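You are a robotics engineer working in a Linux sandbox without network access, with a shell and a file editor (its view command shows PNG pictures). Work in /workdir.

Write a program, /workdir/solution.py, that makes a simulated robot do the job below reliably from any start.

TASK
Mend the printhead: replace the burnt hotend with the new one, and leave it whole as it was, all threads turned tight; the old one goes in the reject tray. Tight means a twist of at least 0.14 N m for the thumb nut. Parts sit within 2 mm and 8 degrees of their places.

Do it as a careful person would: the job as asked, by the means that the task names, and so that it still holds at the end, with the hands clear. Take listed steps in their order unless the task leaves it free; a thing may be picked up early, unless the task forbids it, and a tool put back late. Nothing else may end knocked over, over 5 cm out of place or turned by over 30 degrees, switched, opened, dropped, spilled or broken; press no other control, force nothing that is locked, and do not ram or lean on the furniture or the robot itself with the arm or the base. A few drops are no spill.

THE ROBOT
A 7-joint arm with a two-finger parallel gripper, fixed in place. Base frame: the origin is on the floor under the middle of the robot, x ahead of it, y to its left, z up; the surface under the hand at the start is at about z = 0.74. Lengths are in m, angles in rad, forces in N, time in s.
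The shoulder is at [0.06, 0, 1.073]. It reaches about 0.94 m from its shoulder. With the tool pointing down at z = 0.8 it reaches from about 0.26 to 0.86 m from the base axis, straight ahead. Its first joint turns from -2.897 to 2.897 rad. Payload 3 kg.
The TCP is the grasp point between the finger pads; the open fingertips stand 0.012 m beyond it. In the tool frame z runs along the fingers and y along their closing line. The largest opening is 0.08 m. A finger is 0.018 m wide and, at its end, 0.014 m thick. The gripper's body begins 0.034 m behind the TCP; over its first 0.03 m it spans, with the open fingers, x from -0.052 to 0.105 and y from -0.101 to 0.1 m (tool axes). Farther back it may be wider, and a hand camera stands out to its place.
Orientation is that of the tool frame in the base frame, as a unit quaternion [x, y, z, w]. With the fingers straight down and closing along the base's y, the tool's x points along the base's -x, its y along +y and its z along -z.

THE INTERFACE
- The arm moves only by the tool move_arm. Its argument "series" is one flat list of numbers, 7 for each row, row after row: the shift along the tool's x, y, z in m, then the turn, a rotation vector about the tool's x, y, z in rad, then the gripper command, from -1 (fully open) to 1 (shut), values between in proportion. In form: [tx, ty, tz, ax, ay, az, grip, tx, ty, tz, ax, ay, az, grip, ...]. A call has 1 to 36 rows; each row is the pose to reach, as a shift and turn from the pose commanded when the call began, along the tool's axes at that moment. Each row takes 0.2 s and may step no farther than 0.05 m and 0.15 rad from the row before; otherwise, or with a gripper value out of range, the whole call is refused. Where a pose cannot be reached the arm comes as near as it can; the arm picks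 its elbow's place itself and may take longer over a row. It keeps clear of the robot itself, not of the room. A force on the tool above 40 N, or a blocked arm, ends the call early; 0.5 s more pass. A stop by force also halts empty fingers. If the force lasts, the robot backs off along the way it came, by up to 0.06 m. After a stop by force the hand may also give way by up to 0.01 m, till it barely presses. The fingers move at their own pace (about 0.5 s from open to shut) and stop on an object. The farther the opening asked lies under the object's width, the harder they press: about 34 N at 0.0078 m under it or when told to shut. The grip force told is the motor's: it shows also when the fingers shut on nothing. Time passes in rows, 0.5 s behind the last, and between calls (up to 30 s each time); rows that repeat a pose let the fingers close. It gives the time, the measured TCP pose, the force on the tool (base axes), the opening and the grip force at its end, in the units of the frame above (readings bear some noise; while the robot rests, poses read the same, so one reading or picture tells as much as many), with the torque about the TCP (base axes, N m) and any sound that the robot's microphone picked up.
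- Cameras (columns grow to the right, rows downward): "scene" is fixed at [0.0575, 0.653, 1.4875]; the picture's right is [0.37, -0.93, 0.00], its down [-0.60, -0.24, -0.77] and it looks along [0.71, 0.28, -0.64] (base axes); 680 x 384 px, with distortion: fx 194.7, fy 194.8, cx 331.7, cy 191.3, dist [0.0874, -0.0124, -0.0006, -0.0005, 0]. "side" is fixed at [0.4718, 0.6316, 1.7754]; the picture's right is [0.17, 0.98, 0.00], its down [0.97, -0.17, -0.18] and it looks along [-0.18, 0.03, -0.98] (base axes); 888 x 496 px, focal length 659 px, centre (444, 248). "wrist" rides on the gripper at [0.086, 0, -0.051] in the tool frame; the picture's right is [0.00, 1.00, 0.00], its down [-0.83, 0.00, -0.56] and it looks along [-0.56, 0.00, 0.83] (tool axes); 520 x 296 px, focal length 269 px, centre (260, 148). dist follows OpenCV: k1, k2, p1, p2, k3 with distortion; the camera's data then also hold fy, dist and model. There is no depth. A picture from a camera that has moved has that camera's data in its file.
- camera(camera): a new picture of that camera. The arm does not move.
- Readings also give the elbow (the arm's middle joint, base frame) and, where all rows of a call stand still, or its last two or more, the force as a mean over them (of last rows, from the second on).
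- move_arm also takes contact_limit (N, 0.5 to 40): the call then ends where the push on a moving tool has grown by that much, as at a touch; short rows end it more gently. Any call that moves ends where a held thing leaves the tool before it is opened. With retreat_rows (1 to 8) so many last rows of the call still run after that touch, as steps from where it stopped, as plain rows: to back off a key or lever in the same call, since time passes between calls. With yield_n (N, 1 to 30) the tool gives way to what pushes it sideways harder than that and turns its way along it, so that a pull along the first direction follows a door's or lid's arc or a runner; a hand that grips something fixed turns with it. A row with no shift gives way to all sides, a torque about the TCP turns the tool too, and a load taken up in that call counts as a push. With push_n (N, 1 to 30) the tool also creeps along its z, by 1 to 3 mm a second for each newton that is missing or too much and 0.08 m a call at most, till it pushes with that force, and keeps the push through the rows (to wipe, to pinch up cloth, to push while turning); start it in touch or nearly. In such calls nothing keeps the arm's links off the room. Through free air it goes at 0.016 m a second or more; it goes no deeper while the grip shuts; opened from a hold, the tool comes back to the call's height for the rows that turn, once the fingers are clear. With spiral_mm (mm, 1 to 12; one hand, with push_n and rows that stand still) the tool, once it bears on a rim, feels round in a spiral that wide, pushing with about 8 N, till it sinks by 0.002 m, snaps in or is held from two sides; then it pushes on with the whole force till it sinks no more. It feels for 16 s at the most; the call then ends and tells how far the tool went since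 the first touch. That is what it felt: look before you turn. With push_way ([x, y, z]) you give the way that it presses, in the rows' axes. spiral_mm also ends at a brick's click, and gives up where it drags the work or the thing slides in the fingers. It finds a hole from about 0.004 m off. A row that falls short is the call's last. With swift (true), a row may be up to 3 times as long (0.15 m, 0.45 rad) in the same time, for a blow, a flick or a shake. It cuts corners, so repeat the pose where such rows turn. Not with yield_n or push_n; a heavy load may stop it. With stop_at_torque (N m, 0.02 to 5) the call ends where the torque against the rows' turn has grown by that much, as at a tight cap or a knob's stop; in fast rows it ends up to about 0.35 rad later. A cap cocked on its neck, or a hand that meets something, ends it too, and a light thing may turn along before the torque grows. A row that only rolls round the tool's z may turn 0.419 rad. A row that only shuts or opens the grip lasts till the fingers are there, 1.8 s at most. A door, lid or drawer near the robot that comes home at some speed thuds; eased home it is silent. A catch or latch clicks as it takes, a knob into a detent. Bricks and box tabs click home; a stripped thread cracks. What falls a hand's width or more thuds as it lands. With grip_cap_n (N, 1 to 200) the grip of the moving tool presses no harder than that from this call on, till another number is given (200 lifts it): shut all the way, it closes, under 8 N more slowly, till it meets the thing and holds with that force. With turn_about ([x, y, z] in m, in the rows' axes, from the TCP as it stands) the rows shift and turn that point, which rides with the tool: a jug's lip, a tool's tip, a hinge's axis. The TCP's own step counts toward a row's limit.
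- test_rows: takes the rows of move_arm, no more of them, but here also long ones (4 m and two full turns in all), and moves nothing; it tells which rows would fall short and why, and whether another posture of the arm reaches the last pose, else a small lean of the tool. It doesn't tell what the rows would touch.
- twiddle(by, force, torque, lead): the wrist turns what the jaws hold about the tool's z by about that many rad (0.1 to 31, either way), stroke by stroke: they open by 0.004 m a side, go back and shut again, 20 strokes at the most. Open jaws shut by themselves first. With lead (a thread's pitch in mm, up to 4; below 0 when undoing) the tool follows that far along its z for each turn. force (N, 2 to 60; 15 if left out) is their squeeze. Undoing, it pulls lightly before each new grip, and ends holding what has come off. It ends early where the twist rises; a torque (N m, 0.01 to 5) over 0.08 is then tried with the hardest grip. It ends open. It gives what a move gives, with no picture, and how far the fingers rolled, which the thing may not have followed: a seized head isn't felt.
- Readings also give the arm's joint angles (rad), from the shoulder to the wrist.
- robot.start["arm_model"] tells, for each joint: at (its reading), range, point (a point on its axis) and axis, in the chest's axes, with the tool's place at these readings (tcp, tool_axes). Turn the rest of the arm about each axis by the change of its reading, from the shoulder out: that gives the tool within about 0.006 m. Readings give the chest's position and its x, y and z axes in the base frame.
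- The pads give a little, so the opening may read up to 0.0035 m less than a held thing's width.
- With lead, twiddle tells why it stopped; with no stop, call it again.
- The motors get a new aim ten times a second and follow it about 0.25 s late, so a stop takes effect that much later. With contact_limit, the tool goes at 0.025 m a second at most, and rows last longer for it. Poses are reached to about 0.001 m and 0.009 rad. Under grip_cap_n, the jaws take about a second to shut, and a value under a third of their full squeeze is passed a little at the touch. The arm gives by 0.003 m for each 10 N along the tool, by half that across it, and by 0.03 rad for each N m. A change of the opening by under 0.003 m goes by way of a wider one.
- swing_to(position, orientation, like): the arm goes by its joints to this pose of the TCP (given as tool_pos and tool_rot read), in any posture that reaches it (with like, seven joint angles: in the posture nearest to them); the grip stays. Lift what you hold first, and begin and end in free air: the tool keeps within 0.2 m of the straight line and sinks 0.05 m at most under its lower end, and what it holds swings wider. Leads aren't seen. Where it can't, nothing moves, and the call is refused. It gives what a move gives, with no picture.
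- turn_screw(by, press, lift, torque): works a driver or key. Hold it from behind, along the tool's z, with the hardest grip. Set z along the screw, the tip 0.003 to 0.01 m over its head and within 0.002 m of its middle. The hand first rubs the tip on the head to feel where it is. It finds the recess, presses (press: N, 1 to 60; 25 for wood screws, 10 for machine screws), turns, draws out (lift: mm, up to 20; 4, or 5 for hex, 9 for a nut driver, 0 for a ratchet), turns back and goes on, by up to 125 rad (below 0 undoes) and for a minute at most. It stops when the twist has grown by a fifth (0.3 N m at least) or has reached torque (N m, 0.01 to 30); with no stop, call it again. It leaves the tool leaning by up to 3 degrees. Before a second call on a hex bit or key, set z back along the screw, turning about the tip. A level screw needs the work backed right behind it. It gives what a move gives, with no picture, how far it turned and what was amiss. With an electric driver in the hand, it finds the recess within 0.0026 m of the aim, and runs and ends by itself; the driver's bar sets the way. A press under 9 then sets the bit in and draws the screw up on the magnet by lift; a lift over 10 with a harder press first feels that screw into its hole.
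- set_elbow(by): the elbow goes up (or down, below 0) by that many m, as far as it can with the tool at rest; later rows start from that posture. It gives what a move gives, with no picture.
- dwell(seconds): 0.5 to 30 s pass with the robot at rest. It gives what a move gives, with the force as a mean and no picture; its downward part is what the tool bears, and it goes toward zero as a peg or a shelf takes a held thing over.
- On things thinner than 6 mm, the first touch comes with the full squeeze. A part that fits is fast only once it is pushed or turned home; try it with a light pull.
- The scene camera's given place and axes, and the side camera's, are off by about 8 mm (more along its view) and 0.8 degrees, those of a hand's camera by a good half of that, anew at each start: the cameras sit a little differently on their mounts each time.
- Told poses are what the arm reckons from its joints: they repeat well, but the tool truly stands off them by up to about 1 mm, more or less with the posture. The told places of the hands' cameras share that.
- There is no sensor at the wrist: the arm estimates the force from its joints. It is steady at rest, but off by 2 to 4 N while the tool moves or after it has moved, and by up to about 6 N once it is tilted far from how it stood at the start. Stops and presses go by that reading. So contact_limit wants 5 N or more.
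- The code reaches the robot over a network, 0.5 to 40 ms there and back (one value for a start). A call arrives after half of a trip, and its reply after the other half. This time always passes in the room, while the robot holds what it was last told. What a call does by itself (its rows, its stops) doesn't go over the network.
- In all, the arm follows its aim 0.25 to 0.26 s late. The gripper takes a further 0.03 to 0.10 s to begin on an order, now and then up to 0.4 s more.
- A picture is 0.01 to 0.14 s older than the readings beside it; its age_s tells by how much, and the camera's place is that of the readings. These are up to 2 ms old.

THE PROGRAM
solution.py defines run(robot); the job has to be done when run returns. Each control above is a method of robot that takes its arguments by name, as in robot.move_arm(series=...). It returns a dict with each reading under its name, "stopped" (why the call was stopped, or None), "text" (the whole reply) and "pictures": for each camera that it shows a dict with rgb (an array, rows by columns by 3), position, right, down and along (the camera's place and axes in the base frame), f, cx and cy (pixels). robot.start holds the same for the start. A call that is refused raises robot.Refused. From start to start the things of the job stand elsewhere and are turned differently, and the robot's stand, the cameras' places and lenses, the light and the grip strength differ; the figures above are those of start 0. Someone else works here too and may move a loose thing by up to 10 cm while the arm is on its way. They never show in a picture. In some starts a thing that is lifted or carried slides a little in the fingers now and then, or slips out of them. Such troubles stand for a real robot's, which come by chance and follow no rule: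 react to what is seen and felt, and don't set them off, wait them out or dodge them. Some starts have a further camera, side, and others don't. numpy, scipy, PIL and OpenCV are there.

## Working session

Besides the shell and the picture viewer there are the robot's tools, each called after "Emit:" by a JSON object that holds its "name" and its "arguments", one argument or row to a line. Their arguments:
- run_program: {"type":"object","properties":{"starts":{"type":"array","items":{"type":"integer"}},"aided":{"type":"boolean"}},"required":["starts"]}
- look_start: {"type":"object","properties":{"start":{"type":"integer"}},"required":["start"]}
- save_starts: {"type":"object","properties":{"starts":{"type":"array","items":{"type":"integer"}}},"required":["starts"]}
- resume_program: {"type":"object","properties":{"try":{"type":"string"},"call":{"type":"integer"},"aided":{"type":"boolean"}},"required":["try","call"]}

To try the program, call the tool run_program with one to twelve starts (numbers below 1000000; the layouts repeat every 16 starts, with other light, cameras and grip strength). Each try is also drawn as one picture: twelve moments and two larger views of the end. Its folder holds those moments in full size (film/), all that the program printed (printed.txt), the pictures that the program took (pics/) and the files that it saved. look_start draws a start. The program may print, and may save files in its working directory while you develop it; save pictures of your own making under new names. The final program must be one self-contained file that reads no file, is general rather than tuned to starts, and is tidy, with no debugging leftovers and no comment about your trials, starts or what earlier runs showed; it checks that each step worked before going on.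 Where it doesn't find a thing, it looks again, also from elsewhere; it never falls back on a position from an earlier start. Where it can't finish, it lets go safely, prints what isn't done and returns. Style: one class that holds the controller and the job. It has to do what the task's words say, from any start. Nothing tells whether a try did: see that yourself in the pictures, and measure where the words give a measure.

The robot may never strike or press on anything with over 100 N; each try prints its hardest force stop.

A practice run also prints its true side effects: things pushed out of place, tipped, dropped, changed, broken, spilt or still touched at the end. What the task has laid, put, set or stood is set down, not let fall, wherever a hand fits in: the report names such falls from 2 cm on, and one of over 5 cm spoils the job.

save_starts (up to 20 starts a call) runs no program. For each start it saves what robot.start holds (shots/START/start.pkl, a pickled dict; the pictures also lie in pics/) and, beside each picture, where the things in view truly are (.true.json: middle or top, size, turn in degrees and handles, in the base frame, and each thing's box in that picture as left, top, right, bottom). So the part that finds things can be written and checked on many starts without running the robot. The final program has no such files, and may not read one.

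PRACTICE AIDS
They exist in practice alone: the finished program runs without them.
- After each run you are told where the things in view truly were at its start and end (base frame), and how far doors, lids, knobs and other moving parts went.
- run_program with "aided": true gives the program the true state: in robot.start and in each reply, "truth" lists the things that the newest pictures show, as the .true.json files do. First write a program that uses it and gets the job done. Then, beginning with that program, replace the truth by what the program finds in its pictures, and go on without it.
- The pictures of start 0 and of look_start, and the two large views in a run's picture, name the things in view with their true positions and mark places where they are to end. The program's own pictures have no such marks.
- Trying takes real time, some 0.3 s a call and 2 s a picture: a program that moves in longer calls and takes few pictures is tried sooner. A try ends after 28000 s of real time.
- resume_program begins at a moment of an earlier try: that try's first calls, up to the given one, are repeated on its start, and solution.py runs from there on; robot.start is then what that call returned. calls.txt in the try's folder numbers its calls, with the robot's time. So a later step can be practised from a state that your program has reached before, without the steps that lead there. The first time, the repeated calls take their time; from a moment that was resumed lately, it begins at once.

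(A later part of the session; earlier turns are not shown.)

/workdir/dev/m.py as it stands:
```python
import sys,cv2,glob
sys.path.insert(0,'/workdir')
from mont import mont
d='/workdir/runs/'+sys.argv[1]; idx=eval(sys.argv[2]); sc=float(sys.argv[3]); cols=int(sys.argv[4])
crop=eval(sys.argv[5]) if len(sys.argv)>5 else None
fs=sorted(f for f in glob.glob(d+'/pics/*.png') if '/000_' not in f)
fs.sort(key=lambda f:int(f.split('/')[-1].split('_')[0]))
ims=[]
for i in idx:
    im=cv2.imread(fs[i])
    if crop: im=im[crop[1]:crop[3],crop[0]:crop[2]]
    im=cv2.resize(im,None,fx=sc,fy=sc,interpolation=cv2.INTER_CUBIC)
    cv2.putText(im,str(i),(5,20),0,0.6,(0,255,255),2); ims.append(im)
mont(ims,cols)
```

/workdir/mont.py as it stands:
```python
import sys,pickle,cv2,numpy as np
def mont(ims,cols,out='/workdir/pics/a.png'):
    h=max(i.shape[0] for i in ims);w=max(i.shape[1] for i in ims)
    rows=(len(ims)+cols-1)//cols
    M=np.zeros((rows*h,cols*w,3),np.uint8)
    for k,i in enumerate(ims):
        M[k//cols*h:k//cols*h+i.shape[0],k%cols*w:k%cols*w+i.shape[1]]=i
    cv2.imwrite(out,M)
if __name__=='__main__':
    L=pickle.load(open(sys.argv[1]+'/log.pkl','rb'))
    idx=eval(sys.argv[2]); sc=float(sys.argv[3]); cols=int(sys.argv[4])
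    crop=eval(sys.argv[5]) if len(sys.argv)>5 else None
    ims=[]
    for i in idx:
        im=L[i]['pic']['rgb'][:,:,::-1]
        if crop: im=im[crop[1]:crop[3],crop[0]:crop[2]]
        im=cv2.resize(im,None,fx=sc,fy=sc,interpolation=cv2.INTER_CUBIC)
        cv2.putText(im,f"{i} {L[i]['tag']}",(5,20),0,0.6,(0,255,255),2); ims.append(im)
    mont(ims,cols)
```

```bash
cd /workdir; echo "## 46"; awk '/==== fit the clamp/{f=1} f' runs/025_start46/trace.txt | grep -E "plan_grasp|plan_placing|measure\(\) =|inspect|!|shut\(18" | cut -c1-150 | head -50; echo "## 35"; awk '/==== fit the cowl/{f=1} /==== fit the rear/{f=0} f' runs/025_start35/trace.txt | grep -E "plan_grasp|inspect|!|feel|refine" | cut -c1-150 | head -36
```

```text
## 46
      plan_grasp(clamp) = G(tool([-38.7, -150.5, 20.7] yaw -172.8 lean 20.0) w43.8 c1.73 False)
        shut(18) = 0.0444
      inspect(clamp) = . in_hand [-6.14, 0.55, 16.59] [70.2, -1.4, -94.5] pic 49
      plan_placing(clamp, [120]) = tool([146.0, -130.0, 19.1] yaw 0.0 lean 50.0)
    ! set_down: the clamp slipped out of the fingers
      measure() = pose([-0.8, -145.6, 6.3] zxy [47.9, -89.4, 36.6])
      plan_grasp(clamp) = G(tool([-3.0, -136.8, 21.0] yaw -66.6 lean 10.0) w43.8 c1.78 False)
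        shut(18) = 0.0448
      inspect(clamp) = . in_hand [-4.56, 0.49, 21.22] [-55.7, 4.0, 89.9] pic 54
      plan_placing(clamp, [120]) = tool([-59.8, -192.0, 20.4] yaw 90.0 lean 45.0)
      inspect(clamp) = . in_hand [-7.77, -0.58, 15.54] [-80.0, 0.9, 97.0] pic 55
      measure() = tool([-60.5, -196.7, 13.3] yaw -3.4 lean 2.1)
      plan_grasp(clamp) = G(tool([-58.1, -196.9, 16.5] yaw 176.6 lean 2.1) w11.8 c0.28 False)
        shut(18) = 0.0118
      inspect(clamp) = . in_hand [-2.87, -0.27, 2.94] [-179.5, -0.7, -179.8] pic 60
      plan_placing(clamp, [120]) = pose([200.6, -127.5, 29.8] zxy [27.8, 4.3, -124.9])
      inspect(clamp) = . in_hand [-3.4, -0.25, 2.09] [-179.4, -0.6, -179.7] pic 61
      measure() = tool([192.1, -129.0, 13.4] yaw -154.0 lean 1.3)
      plan_grasp(clamp) = G(tool([186.0, -132.1, 18.9] yaw 25.8 lean 20.0) w11.8 c1.14 False)
        shut(18) = 0.0118
      inspect(clamp) = . in_hand [-5.27, -0.19, 7.58] [-179.4, -20.3, 179.5] pic 66
      plan_placing(clamp, [120]) = pose([140.6, -147.4, 33.5] zxy [-175.5, -8.5, -124.5])
      inspect(clamp) = . in_hand [-5.22, 0.0, 7.58] [-179.8, -19.9, 179.6] pic 67
      measure() = tool([166.7, -139.1, 13.6] yaw -175.2 lean 1.3)
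      plan_grasp(clamp) = G(tool([173.4, -138.7, 19.0] yaw -175.0 lean 20.0) w11.8 c1.13 False)
        shut(18) = 0.0118
      inspect(clamp) = . in_hand [-4.75, -0.14, 7.44] [-178.8, -19.7, 179.4] pic 72
      plan_placing(clamp, [120]) = pose([140.4, -147.2, 33.1] zxy [-175.5, -8.5, -124.5])
      inspect(clamp) = . in_hand [-5.01, -0.3, 7.05] [-179.1, -19.7, 179.3] pic 73
      measure() = tool([168.4, -139.4, 13.3] yaw 4.5 lean 1.9)
      plan_grasp(clamp) = G(tool([166.6, -139.7, 18.7] yaw 4.1 lean 20.1) w11.8 c1.16 False)
        shut(18) = 0.0118
      inspect(clamp) = . in_hand [-1.04, 0.32, 5.43] [179.7, 20.5, -0.7] pic 78
      plan_placing(clamp, [120]) = pose([139.9, -146.3, 28.9] zxy [-175.5, -8.5, -124.5])
      inspect(clamp) = . in_hand [-1.19, 0.3, 5.21] [-180.0, 20.5, -0.5] pic 79
  ! fetch: the clamp does not come to lie upright
      measure() = tool([169.6, -138.0, 13.5] yaw -173.9 lean 1.8)
      plan_grasp(clamp) = G(tool([171.3, -138.0, 18.9] yaw -173.6 lean 20.1) w11.8 c1.16 False)
        shut(18) = 0.0118
      inspect(clamp) = . in_hand [-0.45, -0.01, 4.84] [179.5, 20.1, 0.1] pic 84
      plan_placing(clamp, [120]) = pose([140.1, -146.4, 28.1] zxy [-175.5, -8.5, -124.5])
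      inspect(clamp) = . in_hand [-0.77, -0.33, 4.24] [179.1, 19.4, -0.3] pic 85
      measure() = tool([164.8, -138.6, 13.0] yaw 4.8 lean 1.3)
      plan_grasp(clamp) = G(tool([166.6, -138.6, 18.5] yaw -175.0 lean 20.0) w11.8 c1.13 False)
        shut(18) = 0.0115
      inspect(clamp) = . in_hand [-0.35, 0.37, 5.22] [178.9, 21.9, -0.2] pic 90
      plan_placing(clamp, [120]) = pose([139.6, -145.3, 27.9] zxy [-177.8, -4.3, -124.9])
      inspect(clamp) = . in_hand [-0.5, -0.36, 5.02] [179.3, 22.0, 0.1] pic 91
      measure() = tool([164.7, -141.7, 13.8] yaw 1.4 lean 1.9)
      plan_grasp(clamp) = G(tool([160.4, -141.9, 16.9] yaw 1.2 lean 10.2) w11.8 c0.46 False)
## 35
      plan_grasp(cowl) = G(tool([-47.9, -193.0, 23.0] yaw 90.2 lean 1.3) w52.8 c0.00 True)
        feel(tool([-45.4, -195.9, 29.0] yaw 89.7 lean 0.6), 0.0025) = False err [-0.22, 0.6, 0.47] 0.41 F [1.3, 0.1, -0.7]
        feel(tool([-45.5, -195.9, 23.0] yaw 89.7 lean 0.6)) = False err [0.34, 0.37, 0.67] 0.22 F [0.7, 0.3, -0.7]
      inspect(cowl) = . in_hand [-4.27, -0.55, 21.92] [-0.1, -0.5, 89.9] pic 61
    inspect(cowl) = . in_hand [-4.15, -0.48, 22.09] [-0.2, -0.7, 89.9] pic 62
    refine() = (pose([0.2, 0.1, -0.0] zxy [0.0, 0.0, 0.0]), 0.7699)
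    feel(tool([-0.0, -3.9, 62.1] yaw 89.9 lean 0.7)) = True err [-0.15, 0.63, 17.69] 0.29 F [0.3, 0.2, 0.2]
    inspect(cowl) = . in_hand [-4.17, -0.29, 22.04] [-0.2, -0.6, 89.9] pic 63
    refine() = (pose([0.1, 0.1, 0.0] zxy [-0.0, 0.0, 0.0]), 0.6469)
    feel(tool([-0.0, -3.3, 62.1] yaw 89.9 lean 0.6)) = True err [-0.38, 1.18, 17.84] 0.21 F [1.5, -0.1, -0.2]
    inspect(cowl) = . in_hand [-4.19, -0.75, 22.09] [-0.4, -0.6, 90.0] pic 64
    refine() = (pose([0.3, 0.1, -0.0] zxy [0.1, 0.0, 0.0]), 0.7131)
    feel(tool([-0.2, -4.6, 62.1] yaw 90.0 lean 0.7)) = True err [0.12, 0.52, 17.78] 0.43 F [0.5, -1.0, -1.5]
    inspect(cowl) = . in_hand [-4.22, -0.52, 22.04] [-0.4, -0.5, 89.9] pic 65
    refine() = (pose([0.2, 0.1, 0.0] zxy [-0.0, 0.0, 0.0]), 0.6119)
    feel(tool([0.6, -3.9, 62.1] yaw 89.9 lean 0.7)) = True err [-0.57, -0.14, 17.73] 0.25 F [0.6, 0.1, -0.5]
    inspect(cowl) = . in_hand [-4.32, -0.47, 21.87] [-0.2, -0.6, 90.0] pic 66
    refine() = (pose([0.1, 0.2, 0.0] zxy [0.0, 0.0, 0.0]), 0.6277)
    feel(tool([-0.8, -4.1, 61.9] yaw 90.0 lean 0.6)) = True err [-0.37, 0.11, 17.91] 0.29 F [0.1, 1.3, 0.1]
    inspect(cowl) = . in_hand [-4.33, -0.39, 21.83] [-0.1, -0.6, 89.9] pic 67
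    refine() = (pose([0.2, 0.3, 0.0] zxy [-0.0, 0.0, 0.0]), 0.6559)
    feel(tool([0.0, -2.6, 61.8] yaw 89.9 lean 0.6)) = True err [-0.31, 0.88, 17.76] 0.05 F [-0.2, 1.0, 0.3]
    inspect(cowl) = . in_hand [-4.16, -0.46, 22.05] [-0.1, -0.6, 90.0] pic 68
    refine() = (pose([0.1, 0.1, 0.0] zxy [-0.0, 0.0, 0.0]), 0.5998)
    feel(tool([-0.1, -5.5, 62.1] yaw 90.0 lean 0.6)) = True err [-0.37, 0.96, 17.54] 0.22 F [-0.3, -0.5, 0.3]
    inspect(cowl) = . in_hand [-4.34, -0.52, 21.82] [-0.1, -0.6, 90.0] pic 69
    refine() = (pose([0.3, 0.4, 0.0] zxy [0.0, 0.0, 0.0]), 0.6039)
    feel(tool([1.3, -3.9, 61.8] yaw 90.0 lean 0.7)) = True err [-0.52, 1.06, 17.87] 0.26 F [0.1, 0.7, -0.8]
    inspect(cowl) = . in_hand [-4.08, -0.45, 22.12] [0.0, -0.7, 90.0] pic 70
    refine() = (pose([0.2, 0.2, 0.0] zxy [0.0, 0.0, 0.0]), 0.7998)
    feel(tool([-1.3, -3.9, 62.1] yaw 90.0 lean 0.7)) = True err [-0.04, 0.46, 17.48] 0.24 F [0.1, -0.4, -0.3]
  ! insert: the cowl does not go into its place
      inspect(cowl) = . in_hand [-4.14, -0.87, 22.07] [0.0, -0.9, 90.2] pic 71
      feel(tool([-45.3, -194.1, 30.7] yaw 90.0 lean 0.0), 0.0025) = False err [-1.17, -0.37, 1.68] 0.29 F [1.3, -0.7, -1.1]
      feel(tool([-45.3, -194.1, 16.7] yaw 90.0 lean 0.0)) = True err [-1.1, 0.13, 7.08] 0.51 F [1.0, 0.7, -0.7]
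        refine() = (pose([-46.6, -187.7, 0.0] zxy [-180.0, -0.1, 0.0]), 0.9186)
```

```bash
cd /workdir; awk '/==== take off the cowl/{f=1} /==== take off the fan/{f=0} f' runs/025_start35/trace.txt | grep -E "plan_|inspect|!|feel|best_fit|measure" | cut -c1-150; python3 dev/m.py 025_start46 "[49,51,52,53,54,55,57,61]" 0.9 4
```

```text
    plan_grasp(cowl) = G(tool([0.0, 0.0, 60.0] yaw 90.0 lean 0.0) w52.8 c0.00 True)
      feel(tool([0.0, 0.0, 66.0] yaw 90.0 lean 0.0), 0.0025) = False err [-0.18, 0.23, -0.3] 0.33 F [0.9, 1.0, 0.4]
      feel(tool([0.0, 0.0, 60.0] yaw 90.0 lean 0.0)) = False err [-0.11, -0.26, -0.4] 0.33 F [0.1, 1.2, -0.1]
    inspect(cowl) = . in_hand [-0.21, -0.12, 17.6] [-0.1, 0.4, 90.1] pic 21
    plan_placing(cowl, [120]) = tool([-45.2, -190.2, 17.9] yaw 90.0 lean 0.0)
    inspect(cowl) = . in_hand [-0.34, -0.23, 17.47] [-0.2, 0.3, 90.2] pic 22
    feel(tool([-45.2, -190.2, 25.8] yaw 90.0 lean 0.0), 0.0025) = False err [-0.64, -0.01, 0.13] 0.49 F [0.6, 1.2, -0.2]
    feel(tool([-45.2, -190.2, 11.8] yaw 90.0 lean 0.0)) = True err [-0.5, 0.55, 10.73] 0.29 F [0.2, 1.5, -0.2]
      best_fit() = (pose([-48.1, -192.7, 5.1] zxy [0.2, 1.1, 0.5]), 0.4963)
```

View /workdir/pics/a.png

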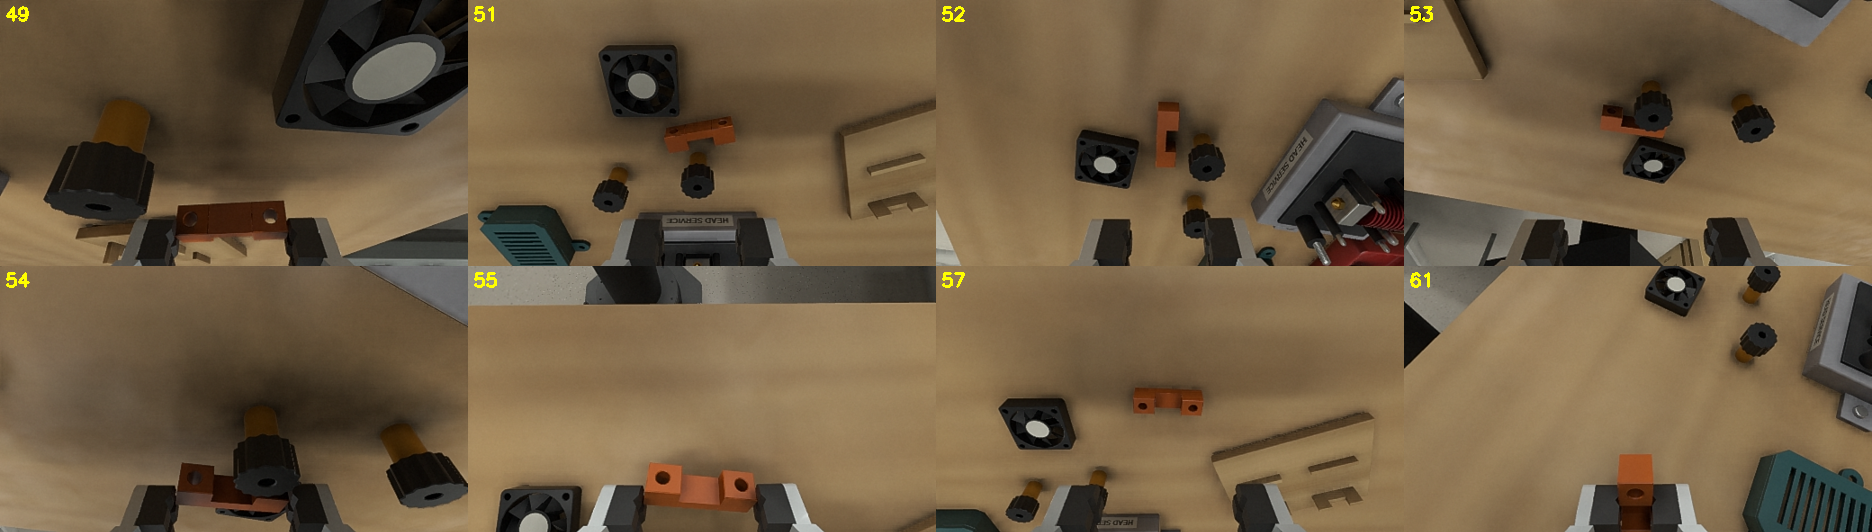

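```bash
cd /workdir && ls && wc -l src/* && cat build.sh && cat src/a_vision.py
```

```text
build.sh
dev
final.py
mont.py
pics
runs
shots
solution.py
src
src_v1
start0
util.py
  531 src/a_vision.py
  289 src/b_plan.py
  812 src/c_job.py
 1632 total
#!/bin/bash
cd /workdir
cat src/a_vision.py src/b_plan.py src/c_job.py > final.py
if [ "$1" = final ]; then cp final.py solution.py; else cat final.py dev/rec.py > solution.py; fi
python3 -c "import solution"
"""Mends the printhead: takes it apart, swaps the burnt hotend for the new one and builds it up again.

Things are found by fitting solid models to the wrist camera's pictures. Grasps, views and
places are chosen against a height map of the bench. Poses are 4 x 4 matrices in the base frame.
"""
from itertools import product
from types import SimpleNamespace as Record

import cv2
import numpy as np
from scipy import ndimage
from scipy.optimize import least_squares
from scipy.spatial.transform import Rotation

MM = 0.001
DEG = np.pi / 180
OTHER, WOOD, TEAL, RED, ORANGE, BLACK, STEEL = range(7)


# ---------------------------------------------------------------- poses

def pose(position=(0, 0, 0), turn=(0, 0, 0)):
    matrix = np.eye(4)
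    matrix[:3, :3] = cv2.Rodrigues(np.asarray(turn, float))[0]
    matrix[:3, 3] = position
    return matrix


def inverse(matrix):
    result = np.eye(4)
    result[:3, :3] = matrix[:3, :3].T
    result[:3, 3] = -matrix[:3, :3].T @ matrix[:3, 3]
    return result


def apply(matrix, points):
    return np.asarray(points, float) @ matrix[:3, :3].T + matrix[:3, 3]


def shifted(matrix, shift):
    return pose(shift) @ matrix


def nudged(matrix, step):
    """The pose moved in its own axes by three shifts in mm and three turns in degrees."""
    return matrix @ pose(np.multiply(step[:3], MM), np.multiply(step[3:], DEG))


def unit(vectors):
    return vectors / (np.linalg.norm(vectors, axis=-1, keepdims=True) + 1e-12)


def heading(matrix):
    return np.arctan2(matrix[1, 0] - matrix[0, 1], matrix[0, 0] + matrix[1, 1])


def distance(first, second):
    return np.linalg.norm(first[:3, 3] - second[:3, 3])


def angle_between(first, second):
    return np.arccos(np.clip((np.trace(first[:3, :3].T @ second[:3, :3]) - 1) / 2, -1, 1))


# ---------------------------------------------------------------- solid models, sizes in mm

def prism(outline, low, high, colour, axis=2, rims=(True, True), creases=True, flare=0.0):
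    """A convex solid. Each edge is a row of: its two ends, and the normals of its two faces."""
    outline = np.asarray(outline, float)
    count = len(outline)
    bottom = np.c_[outline, np.full(count, low)] * MM
    top = np.c_[outline, np.full(count, high)] * MM
    bottom[outline[:, 1] > 0, 1] += flare * MM
    side = unit(np.cross(np.roll(bottom, -1, 0) - bottom, top - bottom))
    up = np.tile([0, 0, 1.0], (count, 1))
    edges = [np.stack([bottom, top, side, np.roll(side, 1, 0)], 1)]
    for wanted, rim, normal in zip(rims, (bottom, top), (-up, up)):
        if wanted:
            edges.append(np.stack([rim, np.roll(rim, -1, 0), side, normal], 1))
    edges = np.concatenate(edges)
    order = np.roll([0, 1, 2], axis + 1)
    return Record(corners=np.r_[bottom, top][:, order], colour=colour, edges=edges[:, :, order],
                  sharp=(np.arange(len(edges)) >= count) | creases,
                  normals=np.r_[side, -up[:1], up[:1]][:, order],
                  levels=np.r_[(side * bottom).sum(1), -low * MM, high * MM])


def box(x, y, z, colour, **options):
    (x0, x1), (y0, y1) = sorted(x), sorted(y)
    return prism([(x0, y0), (x1, y0), (x1, y1), (x0, y1)], *z, colour, **options)


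def cut_box(half_x, half_y, cut, z, colour, **options):
    x, y = half_x, half_y
    outline = [(cut - x, -y), (x - cut, -y), (x, cut - y), (x, y - cut),
               (x - cut, y), (cut - x, y), (-x, y - cut), (-x, cut - y)]
    return prism(outline, *z, colour, **options)


def rod(centre, radius, span, colour, sides=16, **options):
    angles = np.arange(sides) * 2 * np.pi / sides
    outline = np.add(centre, radius * np.c_[np.cos(angles), np.sin(angles)])
    return prism(outline, *span, colour, creases=False, **options)


def moved(solid, matrix):
    edges = solid.edges @ matrix[:3, :3].T
    edges[:, :2] += matrix[:3, 3]
    normals = solid.normals @ matrix[:3, :3].T
    return Record(corners=apply(matrix, solid.corners), colour=solid.colour, edges=edges, sharp=solid.sharp,
                  normals=normals, levels=solid.levels + normals @ matrix[:3, 3])


def build(solids, spacing=1.5):
    """A model made of solids, with points sampled along its edges."""
    edges = np.concatenate([solid.edges for solid in solids])
    along = edges[:, 1] - edges[:, 0]
    length = np.linalg.norm(along, axis=1)
    counts = np.where(length < 0.3 * MM, 0, np.maximum(1, np.round(length / (spacing * MM)))).astype(int)
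    index = np.repeat(np.arange(len(edges)), counts)
    share = np.concatenate([(np.arange(count) + 0.5) / max(count, 1) for count in counts])
    corners = np.concatenate([solid.corners for solid in solids])
    return Record(solids=solids, points=edges[index, 0] + along[index] * share[:, None],
                  tangents=unit(along)[index], faces=edges[index, 2:],
                  sharp=np.concatenate([solid.sharp for solid in solids])[index],
                  corners=corners, middle=(corners.min(0) + corners.max(0)) / 2,
                  normals=np.concatenate([solid.normals for solid in solids]),
                  levels=np.concatenate([solid.levels for solid in solids]),
                  starts=np.cumsum([0] + [len(solid.levels) for solid in solids[:-1]]))


TOP = dict(rims=(False, True))
SIDES = (1, -1)
STUDS = [(35, -23), (-35, 23)]
FAN_PINS = list(product((16, -16), repeat=2))

NEST = build(
    [box((-52, 52), (-53, 47), (0, 19), STEEL, **TOP), box((-74, 74), (-13, 8), (0, 4.5), STEEL, **TOP),
     box((-44, 44), (-40, 38), (19, 22), BLACK), box((-10.2, 10.2), (-24.8, -16.3), (22, 27.6), BLACK),
     box((-6.2, 6.2), (18.6, 23.4), (22, 29.6), BLACK)]
    + [rod(stud, 6.5, (22, 42), BLACK, **TOP) for stud in STUDS]
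    + [rod(stud, 2.5, (42, 57), OTHER, 12, **TOP) for stud in STUDS]
    + [rod((x, y - 7), 3.1, (22, 47.3), BLACK, 12, **TOP) for x, y in FAN_PINS]
    + [rod((x, y - 7), 1.5, (47.3, 54), BLACK, 8, **TOP) for x, y in FAN_PINS]
    + [box((9 * s, 22 * s), (15.2, 26.8), (22, 36.8), BLACK) for s in SIDES]
    + [rod((16 * s, 21), 1.9, (36.8, 47.4), BLACK, 8, **TOP) for s in SIDES]
    + [box((10.7 * s, 12.6 * s), (-20, -15.3), (22, 33), BLACK) for s in SIDES]
    + [box((6.2 * s, 9 * s), (18.6, 23.4), (22, 36), BLACK) for s in SIDES])
NUT = build([rod((0, 0), 6.5, (0, 17.5), ORANGE), rod((0, 0), 10.7, (17.5, 28.5), BLACK, 24),
             rod((0, 0), 2.7, (28.4, 28.5), OTHER, 12, **TOP)], 1.0)
COWL = build(
    [cut_box(26.4, 36.9, 6.5, (0, 19), TEAL)] + [rod(stud, 7.4, (0, 4.4), TEAL) for stud in STUDS]
    + [box((-17, 17), (6.2 * k - 1.5, 6.2 * k + 1.5), (18.9, 19), OTHER, **TOP) for k in range(-4, 5)])
FAN = build(
    [cut_box(19.8, 19.8, 1.5, (0, 10), BLACK, creases=False), rod((0, 0), 18, (-0.05, 10.05), OTHER, 32),
     rod((0, 0), 7.7, (10, 10.1), OTHER, 24, **TOP)]
    + [rod(pin, 1.9, (-0.05, 10.05), OTHER, 8) for pin in FAN_PINS], 1.0)
CLAMP = build(
    [box((-9, 9), (-5.9, 5.9), (5.5, 13), ORANGE, creases=False)]
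    + [box((9 * s, 21.9 * s), (-5.9, 5.9), (0, 13), ORANGE) for s in SIDES]
    + [rod((16 * s, 0), 2.7, (0, 13), OTHER, 12) for s in SIDES], 1.0)
NEW_HOTEND = build(
    [box((-10, 10), (-25.8, -15), (-7.8, 7.8), STEEL), rod((0, 0), 1.5, (-32, -29), ORANGE, 8, axis=1)]
    + [rod((0, 0), radius, span, colour, 24, axis=1) for radius, span, colour in (
        (3.7, (-29, -25.8), ORANGE), (11, (-12, 13), RED), (8, (13, 18.2), RED), (6, (18.2, 24.1), RED),
        (8, (24.1, 28.2), RED), (4, (28.2, 30.2), BLACK))], 1.0)
BURNT_HOTEND = build([Record(**{**vars(solid), "colour": BLACK}) for solid in NEW_HOTEND.solids], 1.0)
TRAY = build(
    [box((-57, 57), (-39.5, 39.5), (0, 4), RED, rims=(False, False), creases=False)]
    + [box((57 * s, 60 * s), (-39.5, 39.5), (0, 22.5), RED, creases=False, **TOP) for s in SIDES]
    + [box((-57, 57), (39.5 * s, 42.5 * s), (0, 22.5), RED, creases=False, **TOP) for s in SIDES], 3.0)
BOARD = build(
    [box((-58, 58), (-48, 48), (0, 10), WOOD)]
    + [box((11 * s, 47 * s), (-13, -9), (10, 14), WOOD) for s in SIDES]
    + [box((x0 * s, x1 * s), (27.5, 31.5), (10, top), WOOD)
       for s in SIDES for x0, x1, top in ((11, 22, 24), (22, 36, 18), (36, 47, 24))], 2.5)
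FINGER = build([box((-9, 9), (0, 14), (-34, 11.5), OTHER, flare=18), box((-11, 11), (0, 40), (-40, -12), OTHER)])


# ---------------------------------------------------------------- pictures

def classify(image):
    """Labels each pixel by its colour, taken relative to the wood of the bench."""
    logs = np.log(image + 4)
    redness, blueness, light = logs[..., 0] - logs[..., 1], logs[..., 2] - logs[..., 1], logs.mean(2)
    woody = (redness > 0.08) & (redness < 0.4) & (blueness < -0.15) & (blueness > -0.55) & (light > 3.9)
    if woody.any():
        redness = redness - np.median(redness[woody]) + 0.19
        blueness = blueness - np.median(blueness[woody]) - 0.30
        light = light - np.median(light[woody])
    rules = [(TEAL, (redness < -0.17) & (blueness > -0.3)),
             (ORANGE, ((redness > 0.45) & (blueness < -0.5)) | (blueness < -0.65)),
             (RED, (redness > 0.5) | ((redness > 0.33) & (blueness > -0.12))),
             (WOOD, (redness > 0.07) & (blueness < -0.14) & (light > -0.95)),
             (BLACK, light < -0.55)]
    return np.select([rule for _, rule in rules], [label for label, _ in rules], STEEL).astype(np.uint8)


def edge_maps(image):
    """How near each pixel is to an edge, for four directions of the edge's normal."""
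    light = cv2.GaussianBlur(np.log(image + 20), (0, 0), 0.7)
    across, down = (cv2.Sobel(light, cv2.CV_32F, *order) / 8 for order in ((1, 0), (0, 1)))
    maps = []
    for angle in np.arange(4) * np.pi / 4:
        cos, sin = float(np.cos(angle)), float(np.sin(angle))
        strength = np.abs(cos * across + sin * down).mean(2) - np.abs(cos * down - sin * across).mean(2)
        maps.append(cv2.GaussianBlur(np.clip(strength / 0.03 - 0.3, 0, 1), (0, 0), 1.0))
    return np.array(maps)


def direction_bins(normals):
    return np.round(np.arctan2(normals[:, 1], normals[:, 0]) / (np.pi / 4)).astype(int) % 4


def make_view(picture, correction, fingers=()):
    told = pose(picture["position"])
    told[:3, :3] = Rotation.from_matrix(np.c_[picture["right"], picture["down"], picture["along"]]).as_matrix()
    image = cv2.GaussianBlur(picture["rgb"].astype(np.float32), (0, 0), 0.6)
    return Record(told=told, pose=told @ correction, focal=picture["f"], image=image, fingers=list(fingers),
                  centre=np.array([picture["cx"], picture["cy"]]) - 0.5, labels=classify(image),
                  edges=edge_maps(image))


def corrected(view, correction):
    return Record(**{**vars(view), "pose": view.told @ correction})


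def project(view, points):
    local = (points - view.pose[:3, 3]) @ view.pose[:3, :3]
    return view.centre + view.focal * local[..., :2] / np.maximum(local[..., 2:], 0.005)


def ray(view, pixel):
    return unit((pixel - view.centre) / view.focal @ view.pose[:3, :2].T + view.pose[:3, 2])


def at_height(view, pixel, height):
    direction = ray(view, pixel)
    return view.pose[:3, 3] + direction * (height - view.pose[2, 3]) / min(direction[2], -0.05)


def in_picture(view, pixels, border=0):
    size = np.array(view.labels.shape[::-1])
    return ((pixels >= border) & (pixels <= size - 1 - border)).all(-1)


def cast(model, origins, directions):
    """For rays in the model's frame: the way to each face's plane, and into and out of each solid."""
    rate = directions @ model.normals.T + 1e-12
    ways = (model.levels - origins @ model.normals.T - 0.15 * MM) / rate
    enter = np.maximum.reduceat(np.where(rate < 0, ways, 0), model.starts, axis=1)
    leave = np.minimum.reduceat(np.where(rate > 0, ways, 9), model.starts, axis=1)
    return ways, np.maximum(enter, 0), leave


def hidden(model, placed, points, eye):
    """Which of the points the model hides from the eye."""
    points, eye = apply(inverse(placed), points), apply(inverse(placed), eye)
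    _, enter, leave = cast(model, points, unit(eye - points))
    return (leave > enter).any(1)


def visible_edges(view, model, placed, others=()):
    """The model's edge points that show in the view, with their pixels and the edges' normals there."""
    eye = view.pose[:3, 3]
    towards = unit(apply(inverse(placed), eye) - model.points)
    first, second = (model.faces * towards[:, None]).sum(2).T
    points = apply(placed, model.points)
    pixels = project(view, points)
    shown = (first * second < 0) | (model.sharp & (np.minimum(first, second) > 0.15))
    index = np.flatnonzero(shown & in_picture(view, pixels, 3))
    for other in [(model, placed), *others]:
        index = index[~hidden(*other, points[index], eye)]
    ahead = project(view, apply(placed, model.points[index] + 0.1 * MM * model.tangents[index]))
    return model.points[index], pixels[index], unit(ahead - pixels[index])[:, ::-1] * [1, -1]


def match_edges(view, model, placed, others, reach):
    """Looks across each visible edge, up to reach pixels far, for the edge in the picture."""
    points, pixels, normals = visible_edges(view, model, placed, [*others, *view.fingers])
    if not len(points):
        return Record(points=points, pixels=pixels, normals=normals, weights=np.zeros(0))
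    steps = np.arange(-reach - 1.5, reach + 1.6, 0.5)
    profile = 0
    for side in (-1, 0, 1):
        grid = (pixels + side * normals[:, ::-1] * [1, -1])[:, None] + normals[:, None] * steps[:, None]
        profile = profile + cv2.remap(view.image, grid.astype(np.float32), None, cv2.INTER_LINEAR,
                                      borderMode=cv2.BORDER_REPLICATE) / 3
    slope = np.linalg.norm(profile[:, 2:] - profile[:, :-2], axis=2)
    contrast = slope / (profile[:, 1:-1].mean(2) + 25)
    peak = (slope[:, 1:-1] >= slope[:, 2:]) & (slope[:, 1:-1] > slope[:, :-2])
    merit = peak * np.minimum(contrast[:, 1:-1], 0.35) * np.exp(-0.5 * (steps[2:-2] / (0.75 * reach)) ** 2)
    rows, best, found = np.arange(len(points)), merit.argmax(1) + 1, merit.max(1) > 0
    before, middle, after = (slope[rows, best + k] for k in (-1, 0, 1))
    offset = steps[best + 1] + found * 0.25 * (before - after) / np.minimum(before - 2 * middle + after, -1e-6)
    return Record(points=points, pixels=pixels + normals * offset[:, None], normals=normals,
                  weights=found * np.clip((contrast[rows, best] - 0.05) / 0.15, 0, 1))


def adjust(scene, doubt, reaches):
    """Fits unknowns to the pictures' edges; scene(unknowns) lists (view, model, pose, things in the way).

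    doubt is the spread expected of each unknown. Returns the unknowns and the share of edges found.
    """
    doubt = np.asarray(doubt, float)
    state = np.zeros(len(doubt))

    def misses(scaled):
        return np.concatenate([
            ((project(view, apply(placed, edges.points)) - edges.pixels) * edges.normals).sum(1)
            for (view, _, placed, _), edges in zip(scene(scaled * doubt), found)])

    for reach in reaches:
        found = [match_edges(*link, reach) for link in scene(state * doubt)]
        weights = np.concatenate([edges.weights for edges in found])
        if len(weights) < 12:
            return state * doubt, 0.0
        for _ in range(2):
            miss = misses(state)
            slopes = np.stack([misses(state + step) - miss for step in 1e-3 * np.eye(len(state))], 1) / 1e-3
            trust = weights / (1 + (miss / max(0.4, reach / 4)) ** 2)
            state = state - np.linalg.solve(slopes.T @ (slopes * trust[:, None]) + np.eye(len(state)),
                                            slopes.T @ (trust * miss) + state)
    return state * doubt, float(np.mean(np.minimum(2 * weights, 1) * (np.abs(misses(state)) < 1)))


def refine(views, model, placed, doubt, others=(), reaches=(4, 3, 2, 1.5), axes=None):
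    """The pose that fits the views best, and the share of edges found.

    doubt holds three shifts in mm and three turns in degrees, along the base's axes or the given ones.
    """
    axes = pose(apply(placed, model.middle)) if axes is None else axes

    def trial(step):
        return nudged(axes, step) @ inverse(axes) @ placed

    step, support = adjust(lambda step: [(view, model, trial(step), others) for view in views], doubt, reaches)
    return trial(step), support


def slid(view, model, placed, others, play):
    """The pose moved across the view, by up to play pixels, to where most of its edges are met."""
    _, pixels, normals = visible_edges(view, model, placed, [*others, *view.fingers])
    shifts = np.array(list(product(range(-play, play + 1), repeat=2)))
    cells = np.round(pixels).astype(int)[:, None] + shifts + play
    edges = np.pad(view.edges, ((0, 0), (play, play), (play, play)))
    met = edges[direction_bins(normals)[:, None], cells[..., 1], cells[..., 0]].sum(0)
    best = shifts[np.argmax(met - 0.02 * np.linalg.norm(shifts, axis=1))]
    middle = apply(placed, model.middle)
    return shifted(placed, at_height(view, project(view, middle) + best, middle[2]) - middle)


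def best_fit(view, model, starts, doubt, others=(), play=6):
    """Refines each of several starting poses in one view, and returns the best with its support."""
    fits = [refine([view], model, slid(view, model, start, others, play), doubt, others) for start in starts]
    return max(fits, key=lambda fit: fit[1])


def steadied(view, model, placed, before, fixed=None):
    """The fitted pose moved along the line of sight, where one view tells little, back towards the one before.

    With fixed, it is the move along that direction that is taken back.
    """
    middle = apply(placed, model.middle)
    sight = unit(middle - view.pose[:3, 3])
    fixed = sight if fixed is None else fixed
    drift = (middle - apply(before, model.middle)) @ fixed / (sight @ fixed)
    return shifted(placed, -sight * np.clip(drift, -2.5 * MM, 2.5 * MM))


def paint(view, model, placed, canvas, origin=0, label=None):
    """Draws the model's colours, or one label for all of it, on the canvas."""
    solids = [(apply(placed, solid.corners), label or solid.colour) for solid in model.solids]
    solids.sort(key=lambda solid: solid[0][:, 2].max())
    for corners, colour in solids:
        if colour != OTHER and ((corners - view.pose[:3, 3]) @ view.pose[:3, 2]).min() > 0.005:
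            hull = cv2.convexHull(np.round((project(view, corners) - origin) * 8).astype(np.int32))
            cv2.fillConvexPoly(canvas, hull, int(colour), shift=3)
    return canvas


def silhouettes(view, things, grow=0):
    canvas = np.zeros_like(view.labels)
    for thing in things:
        paint(view, *thing, canvas, label=1)
    return cv2.dilate(canvas, np.ones((2 * grow + 1,) * 2, np.uint8)) > 0


def unexplained(view, others):
    """The view's labels without the fingers, and without what the other things account for."""
    labels = np.where(silhouettes(view, view.fingers, 5), OTHER, view.labels).astype(np.uint8)
    for other in others:
        expected = paint(view, *other, np.zeros_like(labels))
        for colour in set(np.unique(expected)) - {OTHER, WOOD}:
            near = cv2.dilate((expected == colour).astype(np.uint8), np.ones((7, 7), np.uint8)) > 0
            labels[near & ((labels == colour) | (colour == TEAL))] = OTHER
    return labels


def template(view, model, placed, colour, origin, size):
    """What the model would show: for each colour, the pixels that should and should not have it."""
    drawn = paint(view, model, placed, np.zeros((size, size), np.uint8), origin)
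    inside = (drawn > 0).astype(np.uint8)
    ring = cv2.dilate(inside, np.ones((9, 9), np.uint8)) - cv2.dilate(inside, np.ones((3, 3), np.uint8))
    layers = {label: (drawn == label).astype(np.float32) for label in set(np.unique(drawn)) - {OTHER}}
    layers[colour] = layers.get(colour, 0) - ring.astype(np.float32)
    layers[WOOD] = -(cv2.erode(inside, np.ones((3, 3), np.uint8)) * (drawn != ORANGE)).astype(np.float32)
    return layers, max(int(inside.sum()), 1)


def edge_template(view, model, placed, origin, size):
    _, pixels, normals = visible_edges(view, model, placed)
    cells = np.clip(np.round(pixels - origin).astype(int), 0, size - 1)
    layers = np.zeros((4, size, size), np.float32)
    layers[direction_bins(normals), cells[:, 1], cells[:, 0]] = 1
    return dict(enumerate(layers)), max(len(cells), 1)


def colour_maps(labels):
    maps = {label: (labels == label).astype(np.float32) for label in range(WOOD, STEEL + 1)}
    maps[BLACK] += 0.5 * maps[STEEL]
    return maps


def likeness(view, maps, model, colour, placed, anchor, play):
    """How well the model's template matches the maps at best, and at which pixel near the anchor.

    With no colour given, the maps and the template are those of edges.
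    """
    reach = np.abs(project(view, apply(placed, model.corners)) - anchor).max()
    half = int(min(reach, 250)) + 6
    size = 2 * half + 1
    if colour is None:
        layers, area = edge_template(view, model, placed, anchor - half, size)
    else:
        layers, area = template(view, model, placed, colour, anchor - half, size)
    window = np.array([[1, 0, half + play - anchor[0]], [0, 1, half + play - anchor[1]]], float)
    scores = sum(cv2.matchTemplate(cv2.warpAffine(maps[key], window, (size + 2 * play,) * 2, flags=cv2.INTER_NEAREST),
                                   layer, cv2.TM_CCORR) for key, layer in layers.items())
    _, score, _, corner = cv2.minMaxLoc(scores)
    return score / area, anchor + corner - play


def pixel_of(view, point):
    return np.round(project(view, point)).astype(int)


def agreement(view, thing, placed, others):
    """How well the view's colours bear out that the thing stands at this pose, from -1 to 1."""
    maps, anchor = colour_maps(unexplained(view, others)), pixel_of(view, apply(placed, thing.model.middle))
    return likeness(view, maps, thing.model, thing.colour, placed, anchor, 1)[0]


def blotchiness(view, model, poses):
    """For each pose, how unevenly coloured the model's faces would be in the view; 1 for the most even."""
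    covered = silhouettes(view, [(model, placed) for placed in poses], 2) & ~silhouettes(view, view.fingers, 3)
    colours, rays = np.log(view.image[covered] + 10), ray(view, np.argwhere(covered)[:, ::-1])
    spreads = []
    for back in map(inverse, poses):
        ways, enter, leave = cast(model, apply(back, view.pose[:3, 3]), rays @ back[:3, :3].T)
        depth = np.where(leave > enter, enter, 9).min(1, keepdims=True)
        faces = np.where(depth[:, 0] < 9, np.abs(ways - depth).argmin(1), -1)
        spreads.append(1e-6 + sum(colours[faces == face].var(0).sum() * np.mean(faces == face)
                                  for face in np.unique(faces)))
    return np.array(spreads) / min(spreads)


def matches(view, maps, model, colour, middle, anchors, rests, play):
    """Each rest moved to where it matches best near each anchor, with its score, the likeliest first."""
    results = []
    for anchor, rest in product(anchors, rests):
        centre = apply(rest, middle)
        placed = shifted(rest, at_height(view, anchor, centre[2]) - centre)
        score, pixel = likeness(view, maps, model, colour, placed, anchor, play)
        results.append((score, shifted(rest, at_height(view, pixel, centre[2]) - centre)))
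    return sorted(results, key=lambda result: -result[0])


def search(view, thing, rests, others, oddness):
    """Poses at which the thing may stand: coloured things are told by their colours, wooden ones by their edges."""
    labels = unexplained(view, others)
    if thing.colour == WOOD:
        maps = view.edges * cv2.erode((labels == WOOD).astype(np.uint8), np.ones((7, 7), np.uint8))
        colour, evidence = None, maps.sum(0)
    else:
        maps = colour_maps(labels)
        colour, evidence = thing.colour, (labels == thing.colour).astype(np.float32)
    core = np.concatenate([solid.corners for solid in thing.model.solids if solid.colour == thing.colour])
    middle = (core.min(0) + core.max(0)) / 2
    height = apply(rests[0], middle)[2]
    scale = view.focal / np.linalg.norm(at_height(view, view.centre, height) - view.pose[:3, 3])
    spread = 0.35 * scale * np.linalg.norm(core - middle, axis=1).max()
    blobs = cv2.GaussianBlur(evidence, (0, 0), spread) - 0.8 * cv2.GaussianBlur(evidence, (0, 0), 2.5 * spread)
    peaks = np.argwhere((blobs == ndimage.maximum_filter(blobs, int(2 * spread) + 3)) & (blobs > 0.01))[:, ::-1]
    promise = np.array([blobs[y, x] - oddness(at_height(view, (x, y), height)) for x, y in peaks])
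    anchors = [peaks[k] for k in np.argsort(-promise)[:4] if np.isfinite(promise[k])]
    found = matches(view, maps, thing.model, colour, middle, anchors, rests, int(1.6 * spread) + 3)
    return sorted(((score - oddness(apply(placed, middle)), placed) for score, placed in found),
                  key=lambda result: -result[0])


def recognise(view, thing, rests, others=(), oddness=lambda point: 0.0):
    """The best supported of the likeliest poses, with a merit of up to 2; no pose where nothing fits.

    rests lists the poses to try, apart from the place on the bench; oddness tells what speaks against a place.
    """
    best = (0.0, None)
    for score, start in search(view, thing, rests, others, oddness)[:6]:
        placed, support = best_fit(view, thing.model, [start], (5, 5, 1, 1, 1, 6), others, 3)
        if score > 0.2 and support > 0.35 and score + support > best[0]:
            best = (score + support, placed)
    return best


def recognise_near(view, thing, rests, others, oddness, near):
    """The pose of a thing near that point; a black one may show against black by its outline alone."""
    merit, placed = recognise(view, thing, rests, others, oddness)
    if thing.colour == BLACK and merit < 1.0:
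        found = matches(view, view.edges, thing.model, None, thing.model.middle, [pixel_of(view, near)], rests, 50)
        outline, support = best_fit(view, thing.model, [start for _, start in found[:12]], (5, 5, 3, 6, 6, 6), (), 3)
        if support > max(0.6, merit - 0.3):
            return outline
    return placed


def crossing(views, points):
    """Where the lines of sight to the points, one for each view, come closest to each other."""
    eyes = [view.pose[:3, 3] for view in views]
    planes = [np.eye(3) - np.outer(*[unit(point - eye)] * 2) for eye, point in zip(eyes, points)]
    weak = 1e-3 * np.eye(3)
    return np.linalg.solve(sum(planes) + weak, sum(p @ eye for p, eye in zip(planes, eyes)) + weak @ points[0])
```

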